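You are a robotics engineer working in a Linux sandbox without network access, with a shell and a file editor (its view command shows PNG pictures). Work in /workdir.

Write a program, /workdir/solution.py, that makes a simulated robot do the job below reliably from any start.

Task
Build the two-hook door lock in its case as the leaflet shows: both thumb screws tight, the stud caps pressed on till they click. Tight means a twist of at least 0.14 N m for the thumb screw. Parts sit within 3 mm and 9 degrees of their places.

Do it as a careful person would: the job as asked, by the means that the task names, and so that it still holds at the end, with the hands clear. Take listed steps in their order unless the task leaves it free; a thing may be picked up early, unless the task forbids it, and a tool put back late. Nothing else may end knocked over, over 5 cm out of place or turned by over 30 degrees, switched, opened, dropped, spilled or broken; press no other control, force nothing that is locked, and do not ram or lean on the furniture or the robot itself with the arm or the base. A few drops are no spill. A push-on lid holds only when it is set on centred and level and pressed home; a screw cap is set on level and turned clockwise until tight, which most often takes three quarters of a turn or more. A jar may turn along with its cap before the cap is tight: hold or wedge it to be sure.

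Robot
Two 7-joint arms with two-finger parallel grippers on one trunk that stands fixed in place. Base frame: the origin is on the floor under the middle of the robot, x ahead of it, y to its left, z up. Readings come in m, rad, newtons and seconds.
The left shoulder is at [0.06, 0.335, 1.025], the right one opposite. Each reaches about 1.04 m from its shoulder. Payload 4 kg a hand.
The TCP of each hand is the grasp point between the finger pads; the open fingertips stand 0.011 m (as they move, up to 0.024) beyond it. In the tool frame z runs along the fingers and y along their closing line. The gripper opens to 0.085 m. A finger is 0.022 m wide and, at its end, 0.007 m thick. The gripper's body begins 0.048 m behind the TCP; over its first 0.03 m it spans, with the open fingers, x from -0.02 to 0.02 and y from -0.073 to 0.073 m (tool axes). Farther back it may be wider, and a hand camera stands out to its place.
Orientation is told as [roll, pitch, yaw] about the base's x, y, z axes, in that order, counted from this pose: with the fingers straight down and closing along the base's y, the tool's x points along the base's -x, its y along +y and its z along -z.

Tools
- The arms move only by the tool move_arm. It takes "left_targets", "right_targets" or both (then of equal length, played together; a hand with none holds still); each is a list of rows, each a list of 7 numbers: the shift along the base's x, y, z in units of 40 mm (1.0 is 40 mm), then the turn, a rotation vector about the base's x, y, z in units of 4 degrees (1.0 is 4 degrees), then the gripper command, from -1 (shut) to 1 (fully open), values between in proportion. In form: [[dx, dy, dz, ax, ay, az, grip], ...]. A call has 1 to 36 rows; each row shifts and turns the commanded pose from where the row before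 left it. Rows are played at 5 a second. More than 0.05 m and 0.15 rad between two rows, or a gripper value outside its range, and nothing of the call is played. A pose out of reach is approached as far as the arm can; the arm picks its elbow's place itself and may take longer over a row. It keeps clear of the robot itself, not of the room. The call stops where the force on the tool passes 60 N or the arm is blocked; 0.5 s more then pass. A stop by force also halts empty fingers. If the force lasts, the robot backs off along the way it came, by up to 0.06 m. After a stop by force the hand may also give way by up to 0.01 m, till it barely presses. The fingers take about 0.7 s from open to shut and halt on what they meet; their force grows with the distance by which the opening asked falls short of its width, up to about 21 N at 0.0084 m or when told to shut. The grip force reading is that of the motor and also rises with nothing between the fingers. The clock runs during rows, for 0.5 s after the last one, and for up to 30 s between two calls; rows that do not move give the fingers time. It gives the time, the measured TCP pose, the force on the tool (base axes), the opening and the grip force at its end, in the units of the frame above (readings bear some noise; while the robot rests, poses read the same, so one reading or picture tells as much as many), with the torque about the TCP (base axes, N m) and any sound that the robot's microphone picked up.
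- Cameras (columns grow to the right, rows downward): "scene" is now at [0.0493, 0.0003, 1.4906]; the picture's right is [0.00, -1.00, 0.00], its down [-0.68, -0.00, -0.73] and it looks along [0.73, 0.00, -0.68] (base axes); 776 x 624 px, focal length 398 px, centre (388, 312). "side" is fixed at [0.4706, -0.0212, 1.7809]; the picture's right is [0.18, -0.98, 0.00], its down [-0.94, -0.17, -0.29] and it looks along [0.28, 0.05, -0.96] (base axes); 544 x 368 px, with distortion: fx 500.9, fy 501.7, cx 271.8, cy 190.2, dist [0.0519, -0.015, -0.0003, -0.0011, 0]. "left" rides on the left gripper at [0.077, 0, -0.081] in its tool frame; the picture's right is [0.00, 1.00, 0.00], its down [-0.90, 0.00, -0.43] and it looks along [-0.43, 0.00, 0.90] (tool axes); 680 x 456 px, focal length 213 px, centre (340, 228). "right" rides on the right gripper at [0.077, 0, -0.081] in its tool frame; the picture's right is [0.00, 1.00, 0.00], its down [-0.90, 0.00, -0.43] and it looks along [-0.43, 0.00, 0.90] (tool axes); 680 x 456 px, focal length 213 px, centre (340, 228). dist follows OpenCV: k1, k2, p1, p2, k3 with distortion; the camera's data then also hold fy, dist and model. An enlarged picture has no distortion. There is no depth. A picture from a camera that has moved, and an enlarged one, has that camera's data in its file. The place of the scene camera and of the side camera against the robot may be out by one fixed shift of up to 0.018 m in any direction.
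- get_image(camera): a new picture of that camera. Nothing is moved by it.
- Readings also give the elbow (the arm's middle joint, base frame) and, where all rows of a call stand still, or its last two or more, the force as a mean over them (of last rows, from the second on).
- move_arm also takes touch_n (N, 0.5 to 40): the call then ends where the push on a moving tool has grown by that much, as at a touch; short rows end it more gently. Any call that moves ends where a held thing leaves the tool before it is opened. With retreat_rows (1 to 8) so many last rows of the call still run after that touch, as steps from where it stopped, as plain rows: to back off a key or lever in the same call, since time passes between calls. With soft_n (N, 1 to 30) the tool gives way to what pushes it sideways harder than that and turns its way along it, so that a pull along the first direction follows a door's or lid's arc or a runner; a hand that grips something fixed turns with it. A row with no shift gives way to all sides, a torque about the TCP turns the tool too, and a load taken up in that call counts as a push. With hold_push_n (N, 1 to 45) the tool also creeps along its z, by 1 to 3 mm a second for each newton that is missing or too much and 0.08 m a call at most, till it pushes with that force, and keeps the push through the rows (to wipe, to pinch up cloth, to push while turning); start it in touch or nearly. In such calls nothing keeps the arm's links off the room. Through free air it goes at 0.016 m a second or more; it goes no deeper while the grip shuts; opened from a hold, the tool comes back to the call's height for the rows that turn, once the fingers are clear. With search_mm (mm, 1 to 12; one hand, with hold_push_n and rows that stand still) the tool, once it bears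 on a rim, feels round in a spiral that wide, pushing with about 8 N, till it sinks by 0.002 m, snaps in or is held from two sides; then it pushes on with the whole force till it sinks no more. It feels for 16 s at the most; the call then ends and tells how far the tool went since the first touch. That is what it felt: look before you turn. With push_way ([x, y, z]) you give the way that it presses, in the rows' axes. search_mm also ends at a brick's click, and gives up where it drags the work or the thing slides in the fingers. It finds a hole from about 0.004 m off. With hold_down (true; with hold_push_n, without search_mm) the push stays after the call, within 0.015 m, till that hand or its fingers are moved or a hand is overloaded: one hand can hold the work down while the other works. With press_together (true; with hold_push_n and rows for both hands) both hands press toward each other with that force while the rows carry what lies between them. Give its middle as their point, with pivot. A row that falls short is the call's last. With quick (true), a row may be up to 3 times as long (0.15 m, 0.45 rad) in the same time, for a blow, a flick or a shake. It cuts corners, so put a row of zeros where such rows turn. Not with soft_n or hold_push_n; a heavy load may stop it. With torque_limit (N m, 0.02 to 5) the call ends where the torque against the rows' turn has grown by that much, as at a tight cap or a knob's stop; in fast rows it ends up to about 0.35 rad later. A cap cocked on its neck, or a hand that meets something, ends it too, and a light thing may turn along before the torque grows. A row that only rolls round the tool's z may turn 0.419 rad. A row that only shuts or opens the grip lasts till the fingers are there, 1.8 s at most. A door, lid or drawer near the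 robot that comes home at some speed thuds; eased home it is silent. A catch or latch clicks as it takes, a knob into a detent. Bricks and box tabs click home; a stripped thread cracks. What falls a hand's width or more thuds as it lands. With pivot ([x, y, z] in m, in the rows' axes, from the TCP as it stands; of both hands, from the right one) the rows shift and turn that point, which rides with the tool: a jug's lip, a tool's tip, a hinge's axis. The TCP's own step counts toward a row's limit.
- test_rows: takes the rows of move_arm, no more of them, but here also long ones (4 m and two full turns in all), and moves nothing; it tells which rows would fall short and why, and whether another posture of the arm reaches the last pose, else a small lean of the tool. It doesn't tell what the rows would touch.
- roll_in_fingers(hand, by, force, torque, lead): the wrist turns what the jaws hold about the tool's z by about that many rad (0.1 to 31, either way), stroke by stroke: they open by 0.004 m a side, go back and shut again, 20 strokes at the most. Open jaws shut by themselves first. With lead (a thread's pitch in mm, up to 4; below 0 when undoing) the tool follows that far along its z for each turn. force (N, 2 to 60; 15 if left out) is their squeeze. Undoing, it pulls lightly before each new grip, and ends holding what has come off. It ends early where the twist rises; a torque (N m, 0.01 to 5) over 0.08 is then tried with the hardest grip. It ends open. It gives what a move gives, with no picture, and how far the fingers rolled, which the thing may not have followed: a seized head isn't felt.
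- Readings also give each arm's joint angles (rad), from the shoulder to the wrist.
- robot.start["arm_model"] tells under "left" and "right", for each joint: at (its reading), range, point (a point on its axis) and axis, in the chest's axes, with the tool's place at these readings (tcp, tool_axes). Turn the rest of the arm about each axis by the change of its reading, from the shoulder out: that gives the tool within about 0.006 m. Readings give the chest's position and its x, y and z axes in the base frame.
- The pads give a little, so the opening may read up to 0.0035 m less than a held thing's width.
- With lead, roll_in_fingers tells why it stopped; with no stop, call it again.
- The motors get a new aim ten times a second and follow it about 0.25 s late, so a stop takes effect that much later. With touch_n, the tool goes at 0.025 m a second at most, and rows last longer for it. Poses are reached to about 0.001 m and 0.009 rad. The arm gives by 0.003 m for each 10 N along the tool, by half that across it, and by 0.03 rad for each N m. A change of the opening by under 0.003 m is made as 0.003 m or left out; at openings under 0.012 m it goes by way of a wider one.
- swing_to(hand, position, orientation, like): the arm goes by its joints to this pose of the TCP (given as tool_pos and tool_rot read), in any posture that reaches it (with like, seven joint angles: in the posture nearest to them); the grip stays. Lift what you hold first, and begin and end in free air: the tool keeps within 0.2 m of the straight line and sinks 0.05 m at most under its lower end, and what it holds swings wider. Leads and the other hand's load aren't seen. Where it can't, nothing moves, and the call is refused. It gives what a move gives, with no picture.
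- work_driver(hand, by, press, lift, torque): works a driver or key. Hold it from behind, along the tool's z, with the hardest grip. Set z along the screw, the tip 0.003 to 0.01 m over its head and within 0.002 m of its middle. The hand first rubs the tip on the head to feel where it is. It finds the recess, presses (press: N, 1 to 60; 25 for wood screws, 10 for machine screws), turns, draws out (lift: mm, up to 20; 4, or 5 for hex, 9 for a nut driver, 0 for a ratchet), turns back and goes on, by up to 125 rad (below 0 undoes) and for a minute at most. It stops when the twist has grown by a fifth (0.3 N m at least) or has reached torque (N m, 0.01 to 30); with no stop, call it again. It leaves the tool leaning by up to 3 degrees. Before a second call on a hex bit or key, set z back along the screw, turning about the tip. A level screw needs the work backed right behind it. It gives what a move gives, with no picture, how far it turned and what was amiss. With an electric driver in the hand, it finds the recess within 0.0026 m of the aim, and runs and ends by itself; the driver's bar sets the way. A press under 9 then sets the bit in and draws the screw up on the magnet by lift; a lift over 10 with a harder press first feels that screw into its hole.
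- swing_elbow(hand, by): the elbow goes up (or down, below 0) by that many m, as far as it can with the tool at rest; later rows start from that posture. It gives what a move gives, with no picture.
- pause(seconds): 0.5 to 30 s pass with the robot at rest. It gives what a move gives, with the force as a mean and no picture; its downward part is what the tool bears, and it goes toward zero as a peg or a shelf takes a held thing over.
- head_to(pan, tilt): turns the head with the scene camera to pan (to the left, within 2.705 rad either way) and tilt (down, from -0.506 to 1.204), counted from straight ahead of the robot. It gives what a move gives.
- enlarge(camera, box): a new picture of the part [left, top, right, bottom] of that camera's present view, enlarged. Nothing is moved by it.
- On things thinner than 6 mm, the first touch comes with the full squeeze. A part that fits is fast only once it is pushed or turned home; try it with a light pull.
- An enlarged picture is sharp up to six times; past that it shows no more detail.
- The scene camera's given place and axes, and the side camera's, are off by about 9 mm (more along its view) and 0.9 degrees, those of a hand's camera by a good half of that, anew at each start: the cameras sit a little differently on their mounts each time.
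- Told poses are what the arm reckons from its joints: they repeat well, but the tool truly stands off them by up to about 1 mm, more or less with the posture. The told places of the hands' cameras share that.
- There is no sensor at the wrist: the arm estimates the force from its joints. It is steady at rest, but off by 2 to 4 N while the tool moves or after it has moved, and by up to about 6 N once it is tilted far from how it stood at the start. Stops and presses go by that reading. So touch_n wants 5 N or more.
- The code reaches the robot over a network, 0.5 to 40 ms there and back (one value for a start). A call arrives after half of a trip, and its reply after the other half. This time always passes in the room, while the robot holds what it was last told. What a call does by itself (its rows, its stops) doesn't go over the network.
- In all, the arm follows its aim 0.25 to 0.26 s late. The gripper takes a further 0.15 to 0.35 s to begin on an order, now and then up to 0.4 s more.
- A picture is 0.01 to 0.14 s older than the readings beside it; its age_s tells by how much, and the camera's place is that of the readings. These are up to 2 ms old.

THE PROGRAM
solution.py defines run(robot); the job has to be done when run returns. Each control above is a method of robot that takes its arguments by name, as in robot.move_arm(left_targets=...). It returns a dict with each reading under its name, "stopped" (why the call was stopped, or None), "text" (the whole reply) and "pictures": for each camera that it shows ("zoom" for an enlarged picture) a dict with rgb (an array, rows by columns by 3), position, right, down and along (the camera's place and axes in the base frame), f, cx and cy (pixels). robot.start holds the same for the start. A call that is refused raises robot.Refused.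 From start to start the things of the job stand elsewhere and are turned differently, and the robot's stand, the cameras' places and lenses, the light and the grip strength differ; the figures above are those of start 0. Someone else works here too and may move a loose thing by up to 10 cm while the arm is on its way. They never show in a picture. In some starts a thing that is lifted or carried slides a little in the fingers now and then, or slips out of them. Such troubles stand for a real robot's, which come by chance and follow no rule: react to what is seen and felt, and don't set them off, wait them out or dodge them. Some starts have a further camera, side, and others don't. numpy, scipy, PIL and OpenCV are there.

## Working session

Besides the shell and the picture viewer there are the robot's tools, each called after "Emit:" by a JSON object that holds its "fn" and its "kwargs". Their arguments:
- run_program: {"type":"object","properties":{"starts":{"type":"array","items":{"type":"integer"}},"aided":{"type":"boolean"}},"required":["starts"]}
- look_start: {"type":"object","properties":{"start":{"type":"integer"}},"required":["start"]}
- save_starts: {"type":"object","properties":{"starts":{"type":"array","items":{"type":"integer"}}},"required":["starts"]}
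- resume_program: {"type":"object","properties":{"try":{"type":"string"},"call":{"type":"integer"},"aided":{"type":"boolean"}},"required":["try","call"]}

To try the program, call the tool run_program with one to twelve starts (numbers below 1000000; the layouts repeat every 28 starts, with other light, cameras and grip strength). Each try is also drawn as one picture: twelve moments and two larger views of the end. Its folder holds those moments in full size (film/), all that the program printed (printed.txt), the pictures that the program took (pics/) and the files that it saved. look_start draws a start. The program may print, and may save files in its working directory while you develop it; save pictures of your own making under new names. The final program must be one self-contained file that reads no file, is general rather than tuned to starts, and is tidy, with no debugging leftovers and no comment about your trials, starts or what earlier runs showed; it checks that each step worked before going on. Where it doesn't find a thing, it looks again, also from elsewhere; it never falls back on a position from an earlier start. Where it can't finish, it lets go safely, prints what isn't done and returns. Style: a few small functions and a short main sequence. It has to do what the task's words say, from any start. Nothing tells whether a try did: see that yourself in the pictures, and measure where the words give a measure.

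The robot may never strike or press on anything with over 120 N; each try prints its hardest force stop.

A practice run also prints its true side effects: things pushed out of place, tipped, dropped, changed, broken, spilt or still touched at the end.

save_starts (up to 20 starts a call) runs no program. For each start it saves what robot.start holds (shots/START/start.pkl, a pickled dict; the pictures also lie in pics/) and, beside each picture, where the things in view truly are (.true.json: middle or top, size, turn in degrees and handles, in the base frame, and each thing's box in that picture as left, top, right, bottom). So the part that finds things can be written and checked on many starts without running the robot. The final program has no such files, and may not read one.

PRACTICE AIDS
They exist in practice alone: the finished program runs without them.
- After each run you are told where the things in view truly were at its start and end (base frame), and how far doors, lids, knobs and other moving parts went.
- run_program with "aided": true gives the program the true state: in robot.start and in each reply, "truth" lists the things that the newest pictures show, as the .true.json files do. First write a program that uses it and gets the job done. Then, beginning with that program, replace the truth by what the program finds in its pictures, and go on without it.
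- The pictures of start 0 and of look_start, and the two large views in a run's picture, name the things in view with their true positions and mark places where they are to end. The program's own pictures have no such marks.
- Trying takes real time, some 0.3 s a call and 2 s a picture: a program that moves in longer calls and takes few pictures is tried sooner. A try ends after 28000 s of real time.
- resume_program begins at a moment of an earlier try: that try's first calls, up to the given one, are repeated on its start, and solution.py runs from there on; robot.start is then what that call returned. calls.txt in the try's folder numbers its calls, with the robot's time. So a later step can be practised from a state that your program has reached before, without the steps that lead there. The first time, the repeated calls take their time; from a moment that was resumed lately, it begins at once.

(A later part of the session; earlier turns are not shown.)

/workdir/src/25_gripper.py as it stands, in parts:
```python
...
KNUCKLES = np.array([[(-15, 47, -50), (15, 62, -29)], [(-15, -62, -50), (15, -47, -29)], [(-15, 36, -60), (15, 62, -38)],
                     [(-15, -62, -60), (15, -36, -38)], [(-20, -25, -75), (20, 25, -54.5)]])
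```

```bash
cd /workdir && cat dev/lib.py dev/t_cal.py dev/exlib.py dev/ex5.py mont.py
```

```text
import sys,glob,pickle,json,time,os
sys.path.insert(0,'/workdir')
for f in sorted(glob.glob('/workdir/src/*.py')): exec(compile(open(f).read(),f,'exec'))
from mont import mont
np.set_printoptions(suppress=True,linewidth=200,precision=2)
def told(p): return pose(np.array(p['position'])*1e3,rot=np.array([p['right'],p['down'],p['along']]).T)
def draw(v,items,im=None,r=12,others=()):
    im=v.rgb[:,:,::-1].clip(0,255).astype(np.uint8).copy() if im is None else im
    for shape,T in items:
        c=contour(shape,T,v,others,spacing=4,most=900)
        for u,o in zip(v.project(c.points),c.outline): cv2.circle(im,tuple(np.round(u*16).astype(int)),r,(255,0,255) if o else (255,200,0),-1,cv2.LINE_AA,4)
    return im
NAMES={'lock case':'case','lock hook':'hook','guide block':'guide','drive hub':'hub','strike plunger':'plunger','detent block':'detent','drive bar':'bar','faceplate':'faceplate','lock cover':'cover','square spindle':'spindle','backplate':'backplate','key cylinder':'cylinder','thumb lever':'lever','pull handle':'handle','thumb screw':'screw','stud cap':'cap'}
def truth_pose(t):
    k=NAMES[t['name']]; s=SHAPES[k]
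    return k,pose(np.array(t['centre'])*1e3,t['yaw'])@pose(-s.middle)
def truth(k):
    out={}
    for f in glob.glob(f'/workdir/shots/{k%28}/pics/*.true.json'):
        for t in json.load(open(f))['things']:
            if t['name'] in NAMES: out[tuple(t['centre'])]=truth_pose(t)+(t['tilt'],)
    return list(out.values())
from lib import *
def views(ls,mount):
    return [View(np.asarray(l['pic']['rgb'],np.float32),l['pic']['f'],(l['pic']['cx']-.5,l['pic']['cy']-.5),mount,np.eye(4),KNUCKLES) for l in ls]
def cal(full,zs):
    m0=inv(pose(full['p']*1e3,rot=full['R']))@told(full['pic']); m=m0
    for ls,sh,tu in (([full],(5,5,5),(.6,.6,.6)),([full]+zs,(1.5,1.5,1.5),(.7,.7,.7)),(zs,(1,1,1),(.7,.7,.7))):
        r=fit(OPEN_FINGERS,np.eye(4),freedom(np.eye(4),sh,tu),views(ls,m)); m=inv(r.pose)@m
    return m,m0,r.support
if __name__=='__main__':
    out={}; ims=[]
    for k in (0,1,2,3,4,5,6,7,8,9,10,13):
        L=pickle.load(open(f'/workdir/runs/007_start{k}/log.pkl','rb'))
        for side,i in (('left',0),('right',12)):
            t=time.time(); m,m0,s=cal(L[i],L[i+1:i+4]); d=inv(m0)@m; out[k,side]=m
            print(k,side,d[:3,3],turn_vector(d),round(s,2),round(time.time()-t,1),L[i]['open'])
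            if k in (2,13): ims+=[draw(v,[(OPEN_FINGERS,np.eye(4))]) for v in views(L[i+1:i+4],m)]
    pickle.dump(out,open('/workdir/dev/mounts.pkl','wb')); print(pickle.load(open('/workdir/dev/he1.pkl','rb')))
    mont(ims,'/workdir/tmp/a.png',3,.8)
import numpy as np, time, pickle, os, sys
from scipy.spatial.transform import Rotation as Rot
R0=np.diag([-1.,1,-1])
CAM=np.array([.077,0,-.081])
def rz(a): return Rot.from_euler('z',a,degrees=True).as_matrix()
def tool(yaw,lean=(0,0)): return Rot.from_rotvec([lean[1],-lean[0],0],degrees=True).as_matrix()@rz(yaw)@R0
def dirv(a): return np.array([np.cos(np.radians(a)),np.sin(np.radians(a))])
LOG=[]; VERB=False
class H:
    def __init__(s,robot,side):
        s.r=robot; s.side=side; s.grip=1.0; s.upd(robot.start); s.yaw=0; s.lean=np.zeros(2)
        s.sgn=1 if side=='left' else -1; s.sh=np.array([.06,.335*s.sgn,1.025])
    def upd(s,r):
        s.last=r
        s.p=np.array(r[s.side+'_tool_pos']); s.R=Rot.from_euler('xyz',r[s.side+'_tool_rot']).as_matrix()@R0
        s.q=np.array(r[s.side+'_joint angles']); s.f=np.array(r[s.side+'_force']); s.open=r[s.side+'_opening']
    def rows(s,rows,**k):
        r=s.r.move_arm(**{s.side+'_targets':[list(map(float,x)) for x in rows]},**k); s.upd(r)
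        if r['stopped']: print('STOP',r['stopped'])
        return r
    def az(s,p): return np.degrees(np.arctan2(p[1]-s.sh[1],p[0]-s.sh[0]))
    def reach(s,p,R): return np.linalg.norm(p-R[:,2]*.3095-s.sh)
    def go(s,p,yaw=None,lean=None,grip=None,step=0.04,**k):
        yaw=s.yaw if yaw is None else yaw; lean=s.lean if lean is None else np.array(lean,float)
        if grip is not None: s.grip=grip
        p=np.array(p,float)
        n=int(max(1,np.ceil(np.linalg.norm(p-s.p)/step),np.ceil(np.hypot(yaw-s.yaw,np.linalg.norm(lean-s.lean))/7.5)))
        rows=[];Rp=s.R
        for i in range(1,n+1):
            R=tool(s.yaw+(yaw-s.yaw)*i/n,s.lean+(lean-s.lean)*i/n)
            rows.append([*((p-s.p)/n/0.04),*(Rot.from_matrix(R@Rp.T).as_rotvec(degrees=True)/4),s.grip]); Rp=R
        for i in range(0,n,36): r=s.rows(rows[i:i+36],**k)
        s.yaw,s.lean=yaw,lean
        if VERB: print(s.side,'go',p.round(3),round(yaw),lean.round(),'err mm',((s.p-p)*1e3).round(1),'deg',Rot.from_matrix(s.R@tool(yaw,lean).T).as_rotvec(degrees=True).round(2),'q',s.q,'t',r['time_s'])
        return r
    def campos(s,c,yaw,lean=(0,0)):
        return s.go(np.array(c)-tool(yaw,lean)@CAM,yaw,lean)
    def cam(s):
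        c=s.p+s.R@CAM; a=np.radians(25.5)
        return c,np.array([s.R@[0,1,0],s.R@[-np.cos(a),0,-np.sin(a)],s.R@[-np.sin(a),0,np.cos(a)]])
    def shot(s,tag,P=None,zoom=1,box=None):
        if box is not None: pic=s.r.enlarge(camera=s.side,box=box)['pictures']['zoom']
        elif P is None: pic=s.r.get_image(camera=s.side)['pictures'][s.side]
        else:
            c,M=s.cam(); v=M@(np.array(P)-c); u=213.1*v[:2]/v[2]+[340,228]
            h=np.array([340,228])/zoom; u=np.clip(u,h,np.array([680,456])-h)
            pic=s.r.enlarge(camera=s.side,box=[int(round(x)) for x in (*(u-h),*(u+h))])['pictures']['zoom']
        LOG.append(dict(tag=tag,side=s.side,p=s.p.copy(),R=s.R.copy(),q=s.q.copy(),open=s.open,pic=pic))
        return pic
def dump(): pickle.dump(LOG,open('log.pkl','wb'))
def run(robot):
    L,R=H(robot,'left'),H(robot,'right')
    Z=[0,0,0,0,0,0,1]
    for h in (L,R):
        s=h.sgn
        r=robot.swing_to(hand=h.side,position=[.5,.4*s,1.0],orientation=[0,0,s*np.pi],like=[-.35,.39,-.4,1.56,.16,1.22,0.]); h.upd(r); h.yaw=180*s
    for h in (L,R):
        s=h.sgn
        h.go([.65,.3*s,.92],270*s); h.rows([Z]*2); h.shot('cal_full')
        for box in ([140,240,310,354],[370,240,540,354],[255,342,425,456]): h.shot('cal',box=box)
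        for y in (.11,.37):
            h.campos([.68,y*s,1.10],180*s,(15,0)); h.rows([Z]*2)
            for v in (0,171):
                for u in (85,340): h.shot('tile',box=[u,v,u+255,v+171])
        h.go([.5,.4*s,1.0],180*s,(0,0))
    print(sorted(robot.enlarge(camera='left',box=[0,0,340,228]).keys())[:4])
    dump()
import sys, cv2, numpy as np
def mont(files, out, cols=2, scale=1.0):
    ims=[cv2.imread(f) if isinstance(f,str) else f for f in files]
    ims=[cv2.resize(i,None,fx=scale,fy=scale,interpolation=cv2.INTER_AREA if scale<1 else cv2.INTER_CUBIC) for i in ims]
    h=max(i.shape[0] for i in ims); w=max(i.shape[1] for i in ims)
    rows=(len(ims)+cols-1)//cols
    M=np.zeros((rows*h,cols*w,3),np.uint8)
    for k,i in enumerate(ims):
        M[(k//cols)*h:(k//cols)*h+i.shape[0],(k%cols)*w:(k%cols)*w+i.shape[1]]=i
    cv2.imwrite(out,M)
if __name__=='__main__':
    mont(sys.argv[4:],sys.argv[1],int(sys.argv[2]),float(sys.argv[3]))
```

View /workdir/start0/pics/000_scene.png

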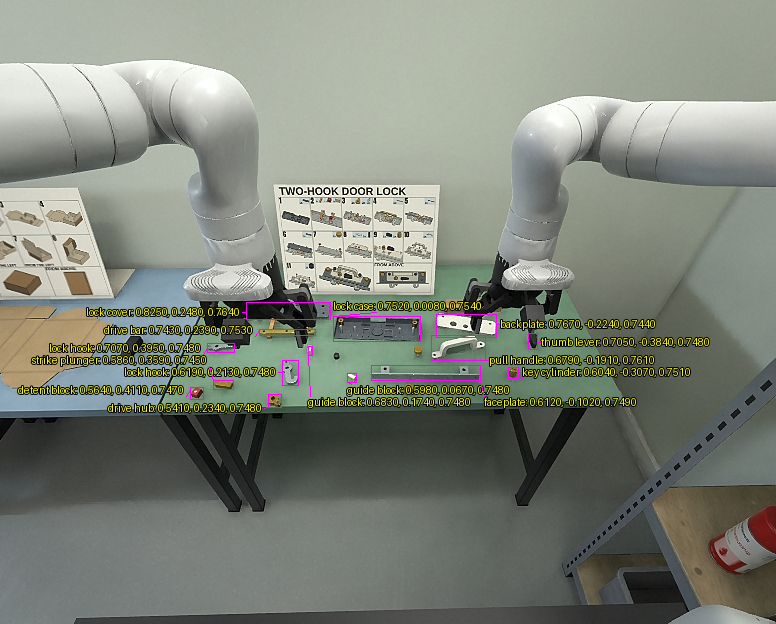

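```bash
cd /workdir && ls runs/007_start0 runs/007_start0/pics runs/003_start0/pics runs/004_start0/pics tmp | head -150; python - <<'E'
import pickle
L=pickle.load(open('/workdir/runs/004_start0/log.pkl','rb'))
print([(i,l['tag']) for i,l in enumerate(L)])
E
cat shots/0/pics/*scene*.true.json | head -c 3000
```

```text
runs/003_start0/pics:
000_left.json
000_left.png
000_right.json
000_right.png
000_scene.json
000_scene.png
000_side.json
000_side.png
008_zoom.json
008_zoom.png
012_right.json
012_right.png
013_zoom.json
013_zoom.png
016_right.json
016_right.png
017_zoom.json
017_zoom.png
019_right.json
019_right.png
020_zoom.json
020_zoom.png
023_right.json
023_right.png
024_zoom.json
024_zoom.png
026_right.json
026_right.png
027_zoom.json
027_zoom.png
029_zoom.json
029_zoom.png
030_zoom.json
030_zoom.png
031_zoom.json
031_zoom.png
032_zoom.json
032_zoom.png
033_zoom.json
033_zoom.png

runs/004_start0/pics:
000_left.json
000_left.png
000_right.json
000_right.png
000_scene.json
000_scene.png
000_side.json
000_side.png
006_left.json
006_left.png
007_zoom.json
007_zoom.png
008_zoom.json
008_zoom.png
009_zoom.json
009_zoom.png
012_left.json
012_left.png
013_zoom.json
013_zoom.png
017_left.json
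017_left.png
018_zoom.json
018_zoom.png
021_left.json
021_left.png
022_zoom.json
022_zoom.png
023_zoom.json
023_zoom.png
024_zoom.json
024_zoom.png
027_left.json
027_left.png
028_zoom.json
028_zoom.png
030_left.json
030_left.png
031_zoom.json
031_zoom.png
033_left.json
033_left.png
034_zoom.json
034_zoom.png
037_left.json
037_left.png
038_zoom.json
038_zoom.png
040_left.json
040_left.png
041_zoom.json
041_zoom.png
043_left.json
043_left.png
044_zoom.json
044_zoom.png
047_left.json
047_left.png
048_zoom.json
048_zoom.png
050_left.json
050_left.png
051_zoom.json
051_zoom.png
053_left.json
053_left.png
054_zoom.json
054_zoom.png
057_left.json
057_left.png
058_zoom.json
058_zoom.png
060_left.json
060_left.png
061_zoom.json
061_zoom.png
063_left.json
063_left.png
064_zoom.json
064_zoom.png
067_left.json
067_left.png
068_zoom.json
068_zoom.png
069_zoom.json
069_zoom.png
070_zoom.json
070_zoom.png
072_left.json
072_left.png
073_zoom.json
073_zoom.png
074_zoom.json
074_zoom.png
075_zoom.json
075_zoom.png
078_left.json
078_left.png
079_zoom.json
079_zoom.png
080_zoom.json
080_zoom.png
081_zoom.json
081_zoom.png
082_zoom.json
082_zoom.png
084_left.json
[(0, 'fing_full'), (1, 'fing'), (2, 'fing'), (3, 'fing'), (4, 'fing_full'), (5, 'fing'), (6, 'fing_full'), (7, 'fing'), (8, 'fing_full'), (9, 'fing'), (10, 'fing'), (11, 'fing'), (12, 'full'), (13, 'hub'), (14, 'full'), (15, 'hub'), (16, 'full'), (17, 'hub'), (18, 'full'), (19, 'hub'), (20, 'full'), (21, 'hook'), (22, 'full'), (23, 'hook'), (24, 'full'), (25, 'hook'), (26, 'full'), (27, 'hook'), (28, 'full'), (29, 'guide'), (30, 'full'), (31, 'guide'), (32, 'full'), (33, 'guide'), (34, 'full'), (35, 'guide'), (36, 'full'), (37, 'bar'), (38, 'bar'), (39, 'bar'), (40, 'full'), (41, 'bar'), (42, 'bar'), (43, 'bar'), (44, 'full'), (45,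 'bar'), (46, 'bar'), (47, 'bar'), (48, 'bar'), (49, 'full'), (50, 'bar'), (51, 'bar'), (52, 'bar'), (53, 'full'), (54, 'cover'), (55, 'cover'), (56, 'cover'), (57, 'full'), (58, 'cover'), (59, 'cover'), (60, 'cover'), (61, 'cover'), (62, 'full'), (63, 'cover'), (64, 'cover'), (65, 'cover'), (66, 'full'), (67, 'hook'), (68, 'full'), (69, 'hook'), (70, 'full'), (71, 'hook'), (72, 'full'), (73, 'hook'), (74, 'full'), (75, 'detent'), (76, 'full'), (77, 'detent'), (78, 'full'), (79, 'detent'), (80, 'full'), (81, 'detent'), (82, 'full'), (83, 'plunger'), (84, 'full'), (85, 'plunger'), (86, 'full'), (87, 'plunger'), (88, 'full'), (89, 'plunger'), (90, 'full'), (91, 'guide'), (92, 'full'), (93, 'guide'), (94, 'full'), (95, 'guide'), (96, 'full'), (97, 'guide'), (98, 'fing_full'), (99, 'fing'), (100, 'fing'), (101, 'fing'), (102, 'fing_full'), (103, 'fing'), (104, 'fing_full'), (105, 'fing'), (106, 'fing_full'), (107, 'fing'), (108, 'fing'), (109, 'fing'), (110, 'full'), (111, 'cyl'), (112, 'full'), (113, 'cyl'), (114, 'full'), (115, 'cyl'), (116, 'full'), (117, 'cyl'), (118, 'full'), (119, 'lever'), (120, 'full'), (121, 'lever'), (122, 'full'), (123, 'lever'), (124, 'full'), (125, 'lever'), (126, 'full'), (127, 'cap'), (128, 'full'), (129, 'cap'), (130, 'full'), (131, 'cap'), (132, 'full'), (133, 'cap'), (134, 'full'), (135, 'spindle'), (136, 'full'), (137, 'spindle'), (138, 'full'), (139, 'spindle'), (140, 'full'), (141, 'back'), (142, 'back'), (143, 'back'), (144, 'full'), (145, 'back'), (146, 'back'), (147, 'back'), (148, 'back'), (149, 'full'), (150, 'back'), (151, 'back'), (152, 'back'), (153, 'full'), (154, 'back'), (155, 'back'), (156, 'back'), (157, 'full'), (158, 'handle'), (159, 'handle'), (160, 'handle'), (161, 'full'), (162, 'handle'), (163, 'handle'), (164, 'handle'),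 (165, 'full'), (166, 'handle'), (167, 'handle'), (168, 'handle'), (169, 'handle'), (170, 'full'), (171, 'handle'), (172, 'handle'), (173, 'handle'), (174, 'full'), (175, 'screw'), (176, 'full'), (177, 'screw'), (178, 'full'), (179, 'screw'), (180, 'full'), (181, 'screw'), (182, 'full'), (183, 'case'), (184, 'case'), (185, 'case'), (186, 'full'), (187, 'case'), (188, 'case'), (189, 'case'), (190, 'full'), (191, 'case'), (192, 'case'), (193, 'case'), (194, 'case'), (195, 'full'), (196, 'case'), (197, 'case'), (198, 'case'), (199, 'full'), (200, 'face'), (201, 'face'), (202, 'face'), (203, 'full'), (204, 'face'), (205, 'face'), (206, 'face'), (207, 'face'), (208, 'full'), (209, 'face'), (210, 'face'), (211, 'face'), (212, 'full'), (213, 'face'), (214, 'face'), (215, 'face'), (216, 'full'), (217, 'screw'), (218, 'full'), (219, 'screw'), (220, 'full'), (221, 'screw'), (222, 'full'), (223, 'screw'), (224, 'grip'), (225, 'grip')]
{"time_s": 0.0, "things": [{"name": "lock case", "centre": [0.752, 0.008, 0.754], "size": [0.22, 0.062, 0.029], "yaw": -94.0, "tilt": 0, "foot_top_z": [0.74, 0.769], "box": [333, 316, 420, 341]}, {"name": "lock hook", "centre": [0.619, 0.213, 0.748], "size": [0.032, 0.07, 0.017], "yaw": -76.0, "tilt": 0, "foot_top_z": [0.74, 0.757], "box": [282, 360, 298, 385]}, {"name": "guide block", "centre": [0.598, 0.067, 0.748], "size": [0.018, 0.008, 0.016], "yaw": 54.0, "tilt": 0, "foot_top_z": [0.74, 0.756], "box": [347, 373, 356, 382]}, {"name": "lock hook", "centre": [0.707, 0.395, 0.748], "size": [0.032, 0.07, 0.017], "yaw": 4.0, "tilt": 0, "foot_top_z": [0.74, 0.757], "box": [207, 343, 234, 352]}, {"name": "guide block", "centre": [0.683, 0.174, 0.748], "size": [0.018, 0.008, 0.016], "yaw": -177.0, "tilt": 0, "foot_top_z": [0.74, 0.756], "box": [308, 346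, 312, 355]}, {"name": "drive hub", "centre": [0.541, 0.234, 0.748], "size": [0.024, 0.035, 0.017], "yaw": 137.0, "tilt": 0, "foot_top_z": [0.74, 0.757], "box": [268, 394, 281, 407]}, {"name": "strike plunger", "centre": [0.586, 0.359, 0.745], "size": [0.012, 0.042, 0.011], "yaw": 170.0, "tilt": 0, "foot_top_z": [0.74, 0.751], "box": [213, 380, 233, 389]}, {"name": "detent block", "centre": [0.564, 0.411, 0.747], "size": [0.016, 0.018, 0.014], "yaw": -107.0, "tilt": 0, "foot_top_z": [0.74, 0.754], "box": [190, 387, 203, 399]}, {"name": "drive bar", "centre": [0.743, 0.239, 0.753], "size": [0.14, 0.013, 0.006], "yaw": -90.0, "tilt": 0, "foot_top_z": [0.75, 0.756], "box": [259, 329, 315, 335]}, {"name": "faceplate", "centre": [0.612, -0.102, 0.749], "size": [0.25, 0.03, 0.018], "yaw": -92.0, "tilt": 0, "foot_top_z": [0.74, 0.758], "box": [371, 365, 480, 380]}, {"name": "lock cover", "centre": [0.825, 0.248, 0.764], "size": [0.22, 0.058, 0.028], "yaw": 90.0, "tilt": 0, "foot_top_z": [0.75, 0.778], "box": [246, 302, 330, 319]}, {"name": "square spindle", "centre": [0.835, -0.305, 0.765], "size": [0.008, 0.008, 0.043], "yaw": -90.0, "tilt": 0, "foot_top_z": [0.744, 0.787]}, {"name": "backplate", "centre": [0.767, -0.224, 0.744], "size": [0.152, 0.048, 0.009], "yaw": -104.0, "tilt": 0, "foot_top_z": [0.74, 0.749], "box": [436, 314, 496, 337]}, {"name": "key cylinder", "centre": [0.604, -0.307, 0.751], "size": [0.017, 0.017, 0.022], "yaw": 158.0, "tilt": 0, "foot_top_z": [0.74, 0.762], "box": [508, 367, 518, 378]}, {"name": "thumb lever", "centre": [0.705, -0.384, 0.748], "size": [0.04, 0.019, 0.016], "yaw": 175.0, "tilt": 0, "foot_top_z": [0.74, 0.756], "box": [528, 333, 537, 349]}, {"name": "pull handle", "centre": [0.679, -0.191, 0.761], "size": [0.142, 0.018, 0.042], "yaw":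 105.0, "tilt": 0, "foot_top_z": [0.74, 0.782], "box": [431, 335, 485, 360]}]}
```

```bash
cd /workdir && ls tmp pics runs/002_start0/pics | head -80; python mont.py tmp/a.png 2 1.0 runs/003_start0/pics/0{13,17,20,24}_zoom.png
```

```text
pics:

runs/002_start0/pics:
000_left.json
000_left.png
000_right.json
000_right.png
000_scene.json
000_scene.png
000_side.json
000_side.png
001_zoom.json
001_zoom.png
002_zoom.json
002_zoom.png
003_zoom.json
003_zoom.png
004_zoom.json
004_zoom.png
005_zoom.json
005_zoom.png
006_zoom.json
006_zoom.png
007_zoom.json
007_zoom.png
008_zoom.json
008_zoom.png
009_zoom.json
009_zoom.png

tmp:
a.png
b.png
c.png
m_back.pkl
m_bar.pkl
m_cap.pkl
m_case.pkl
m_cover.pkl
m_cyl.pkl
m_detent.pkl
m_face.pkl
m_guide.pkl
m_handle.pkl
m_hook.pkl
m_hub.pkl
m_lever.pkl
m_plunger.pkl
m_screw.pkl
m_spindle.pkl
mem.txt
```

View /workdir/tmp/a.png

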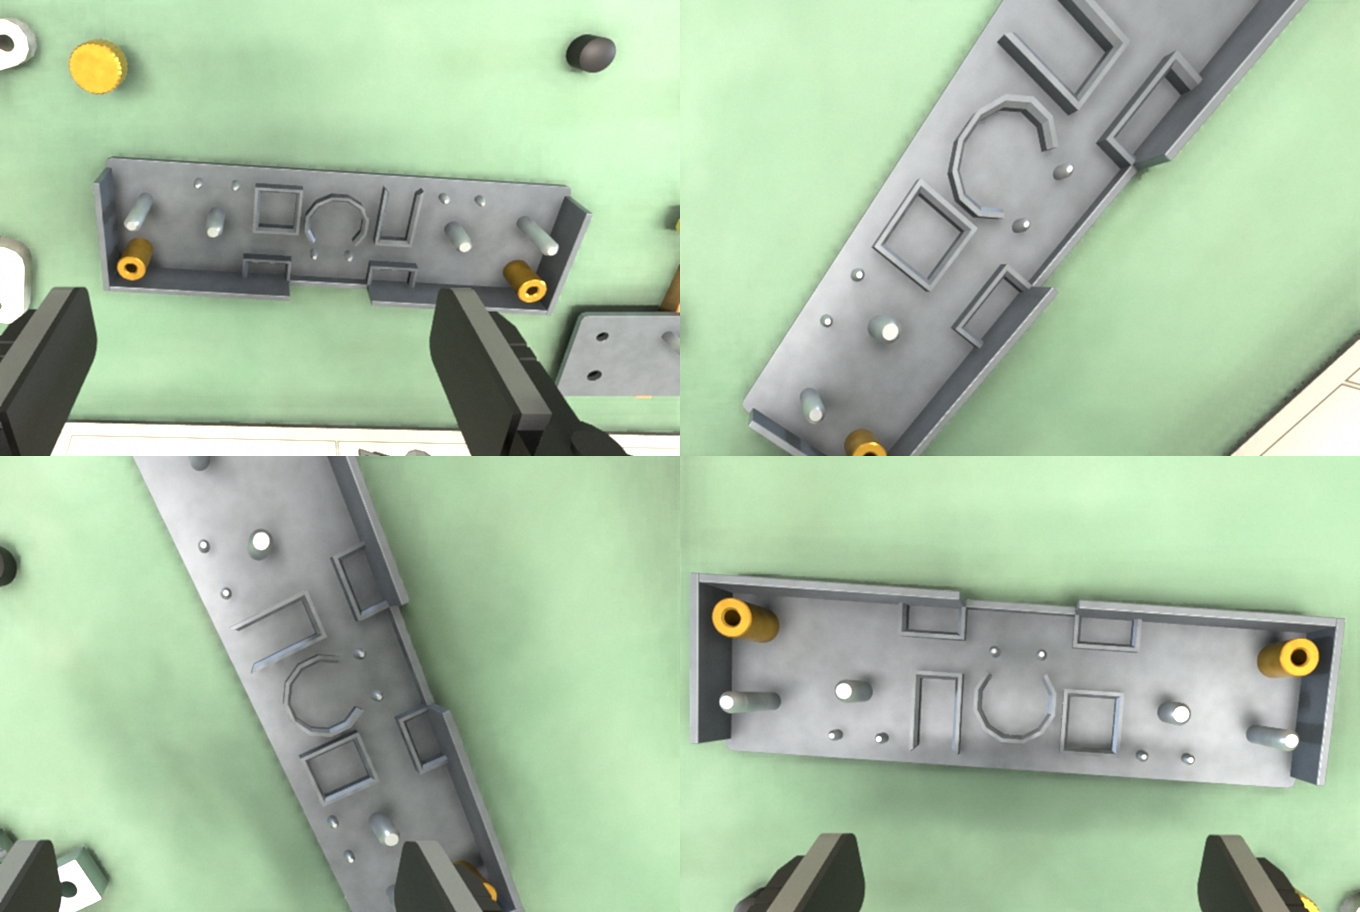

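```bash
cd /workdir && python mont.py tmp/a.png 2 1.0 runs/003_start0/pics/0{30,31,32,33}_zoom.png
```

```text
(no output)
```

View /workdir/tmp/a.png

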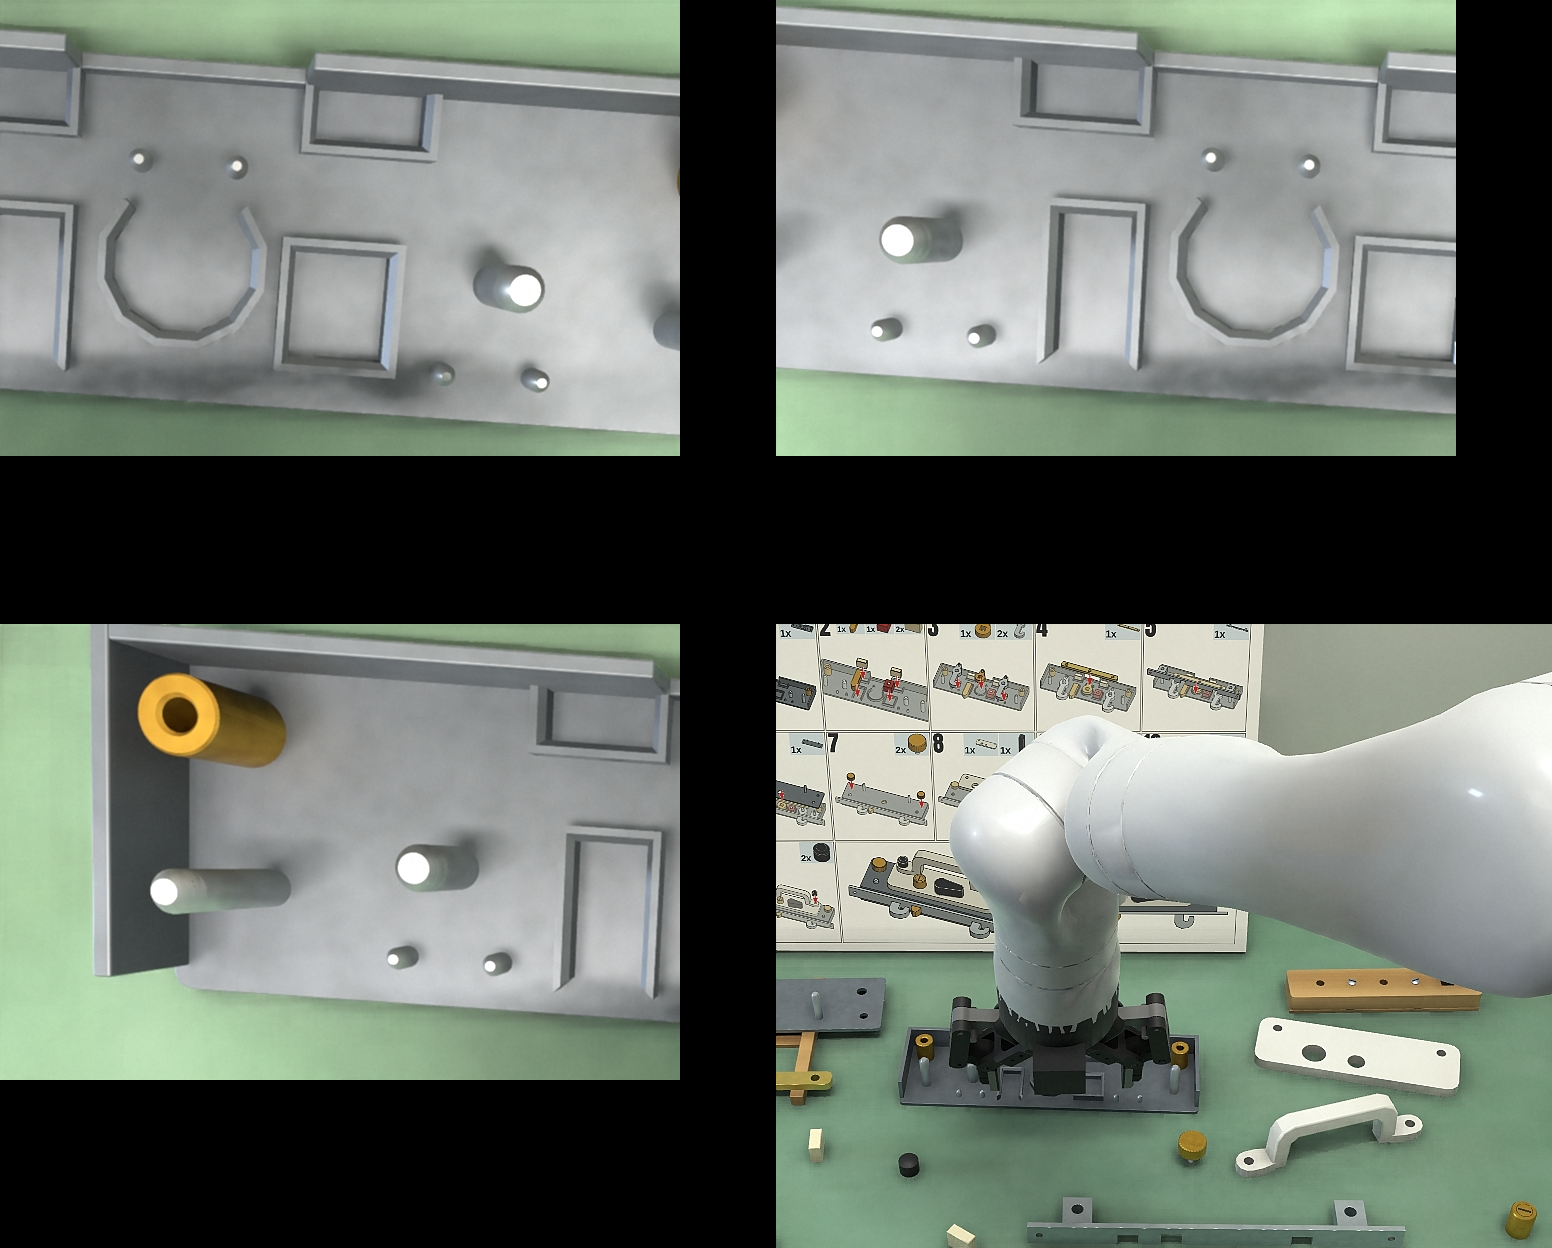

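```bash
cd /workdir && python mont.py tmp/a.png 3 0.72 runs/002_start0/pics/00{1,2,3,4,5,6}_zoom.png
```

```text
(no output)
```

View /workdir/tmp/a.png

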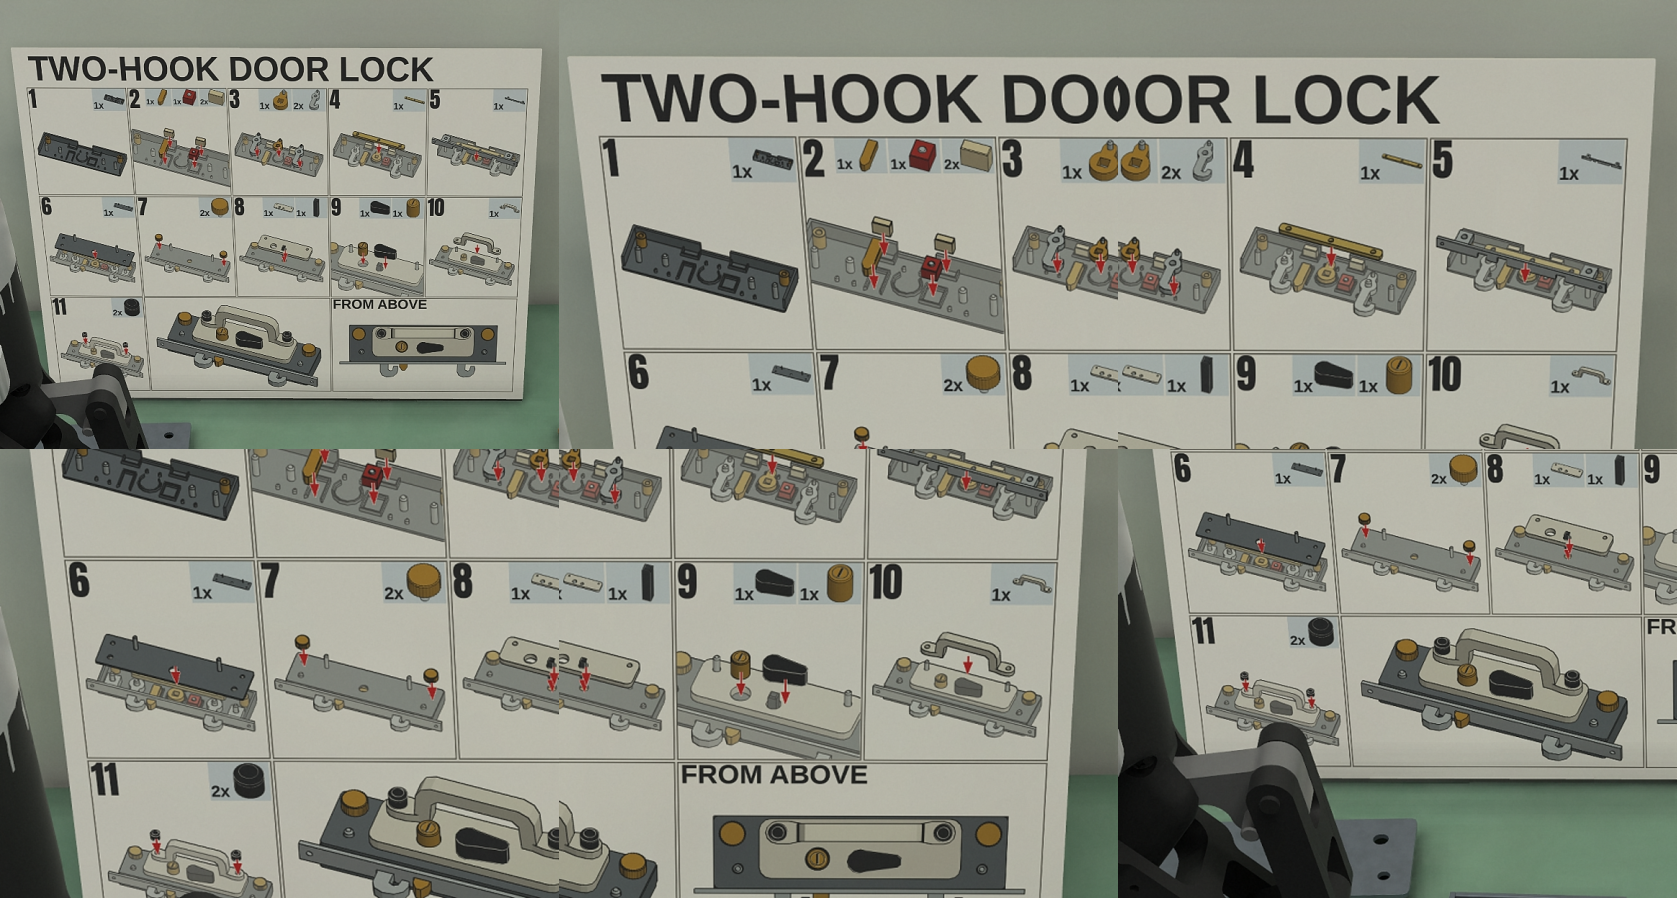

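```bash
cd /workdir && sed -i 's/\[(-20, -25, -75), (20, 25, -54.5)\]/[(-20, -25, -75), (12.5, 25, -54.5)]/' src/25_gripper.py && cd dev && python t_cal.py
```

```text
0 left [ 2.42  3.92 -8.2 ] [ 0.19  0.65 -0.06] 0.89 0.3 0.0852
0 right [ 1.25 -1.34 -1.87] [ 0.63  0.02 -0.21] 0.91 0.3 0.0852
1 left [0.4  2.65 2.81] [ 0.66  0.17 -0.57] 0.83 0.3 0.0852
1 right [ 6.56 -3.14 -4.7 ] [ 0.54  0.24 -0.13] 0.87 0.3 0.0852
2 left [ 4.08 -0.2  10.31] [ 0.58  0.28 -0.07] 0.86 0.3 0.0853
2 right [ -3.96   2.47 -11.67] [-0.18 -0.47  0.71] 0.9 0.3 0.0853
3 left [-1.62  0.15 -8.23] [0.06 0.07 0.25] 0.86 0.3 0.0852
3 right [-0.95 -0.29 -1.12] [ 1.05 -0.43 -0.01] 0.91 0.3 0.0852
4 left [-0.66 -3.15  3.26] [ 0.34 -0.35 -0.11] 0.8 0.3 0.0852
4 right [-3.28 -1.07  2.28] [ 0.24 -0.07  0.53] 0.84 0.3 0.0852
5 left [ 1.04  3.39 -7.4 ] [ 0.02 -0.02 -0.15] 0.92 0.3 0.0852
5 right [ 3.87 -0.48 -3.21] [ 0.11 -0.07  0.3 ] 0.91 0.3 0.0852
6 left [ 5.13 -4.73  1.84] [ 0.58 -0.16 -0.29] 0.83 0.3 0.0853
6 right [-0.39 -0.   -9.27] [ 0.6  -0.46 -0.31] 0.89 0.3 0.0853
7 left [-2.79  0.89  3.75] [ 0.03 -0.26 -0.1 ] 0.82 0.3 0.0852
7 right [ 3.93  2.98 -3.68] [ 0.29  0.52 -0.13] 0.91 0.3 0.0852
8 left [-3.63  1.8   2.11] [ 0.2  -0.55 -0.21] 0.88 0.3 0.0851
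8 right [1.06 3.48 5.55] [ 0.21  0.69 -0.29] 0.86 0.3 0.0851
9 left [-2.57 -0.91  9.59] [ 0.69 -0.77 -0.31] 0.83 0.3 0.0852
9 right [ 2.9  -0.91  5.13] [1.05 0.12 0.68] 0.85 0.3 0.0852
10 left [-2.64  0.1   6.16] [ 0.14 -0.26 -0.28] 0.82 0.3 0.0851
10 right [ 1.14  0.21 -0.96] [0.33 0.17 0.41] 0.89 0.3 0.0851
13 left [-2.07  2.75 -5.05] [ 0.13 -0.4  -0.06] 0.88 0.3 0.0851
13 right [ -0.66  -0.16 -19.89] [0.14 0.33 0.01] 0.89 0.3 0.0851
{'left': array([ 2.54,  4.48, -7.84,  0.17,  0.57, -0.1 ]), 'right': array([ 1.43, -0.61, -1.64,  0.41,  0.07, -0.27])}
```

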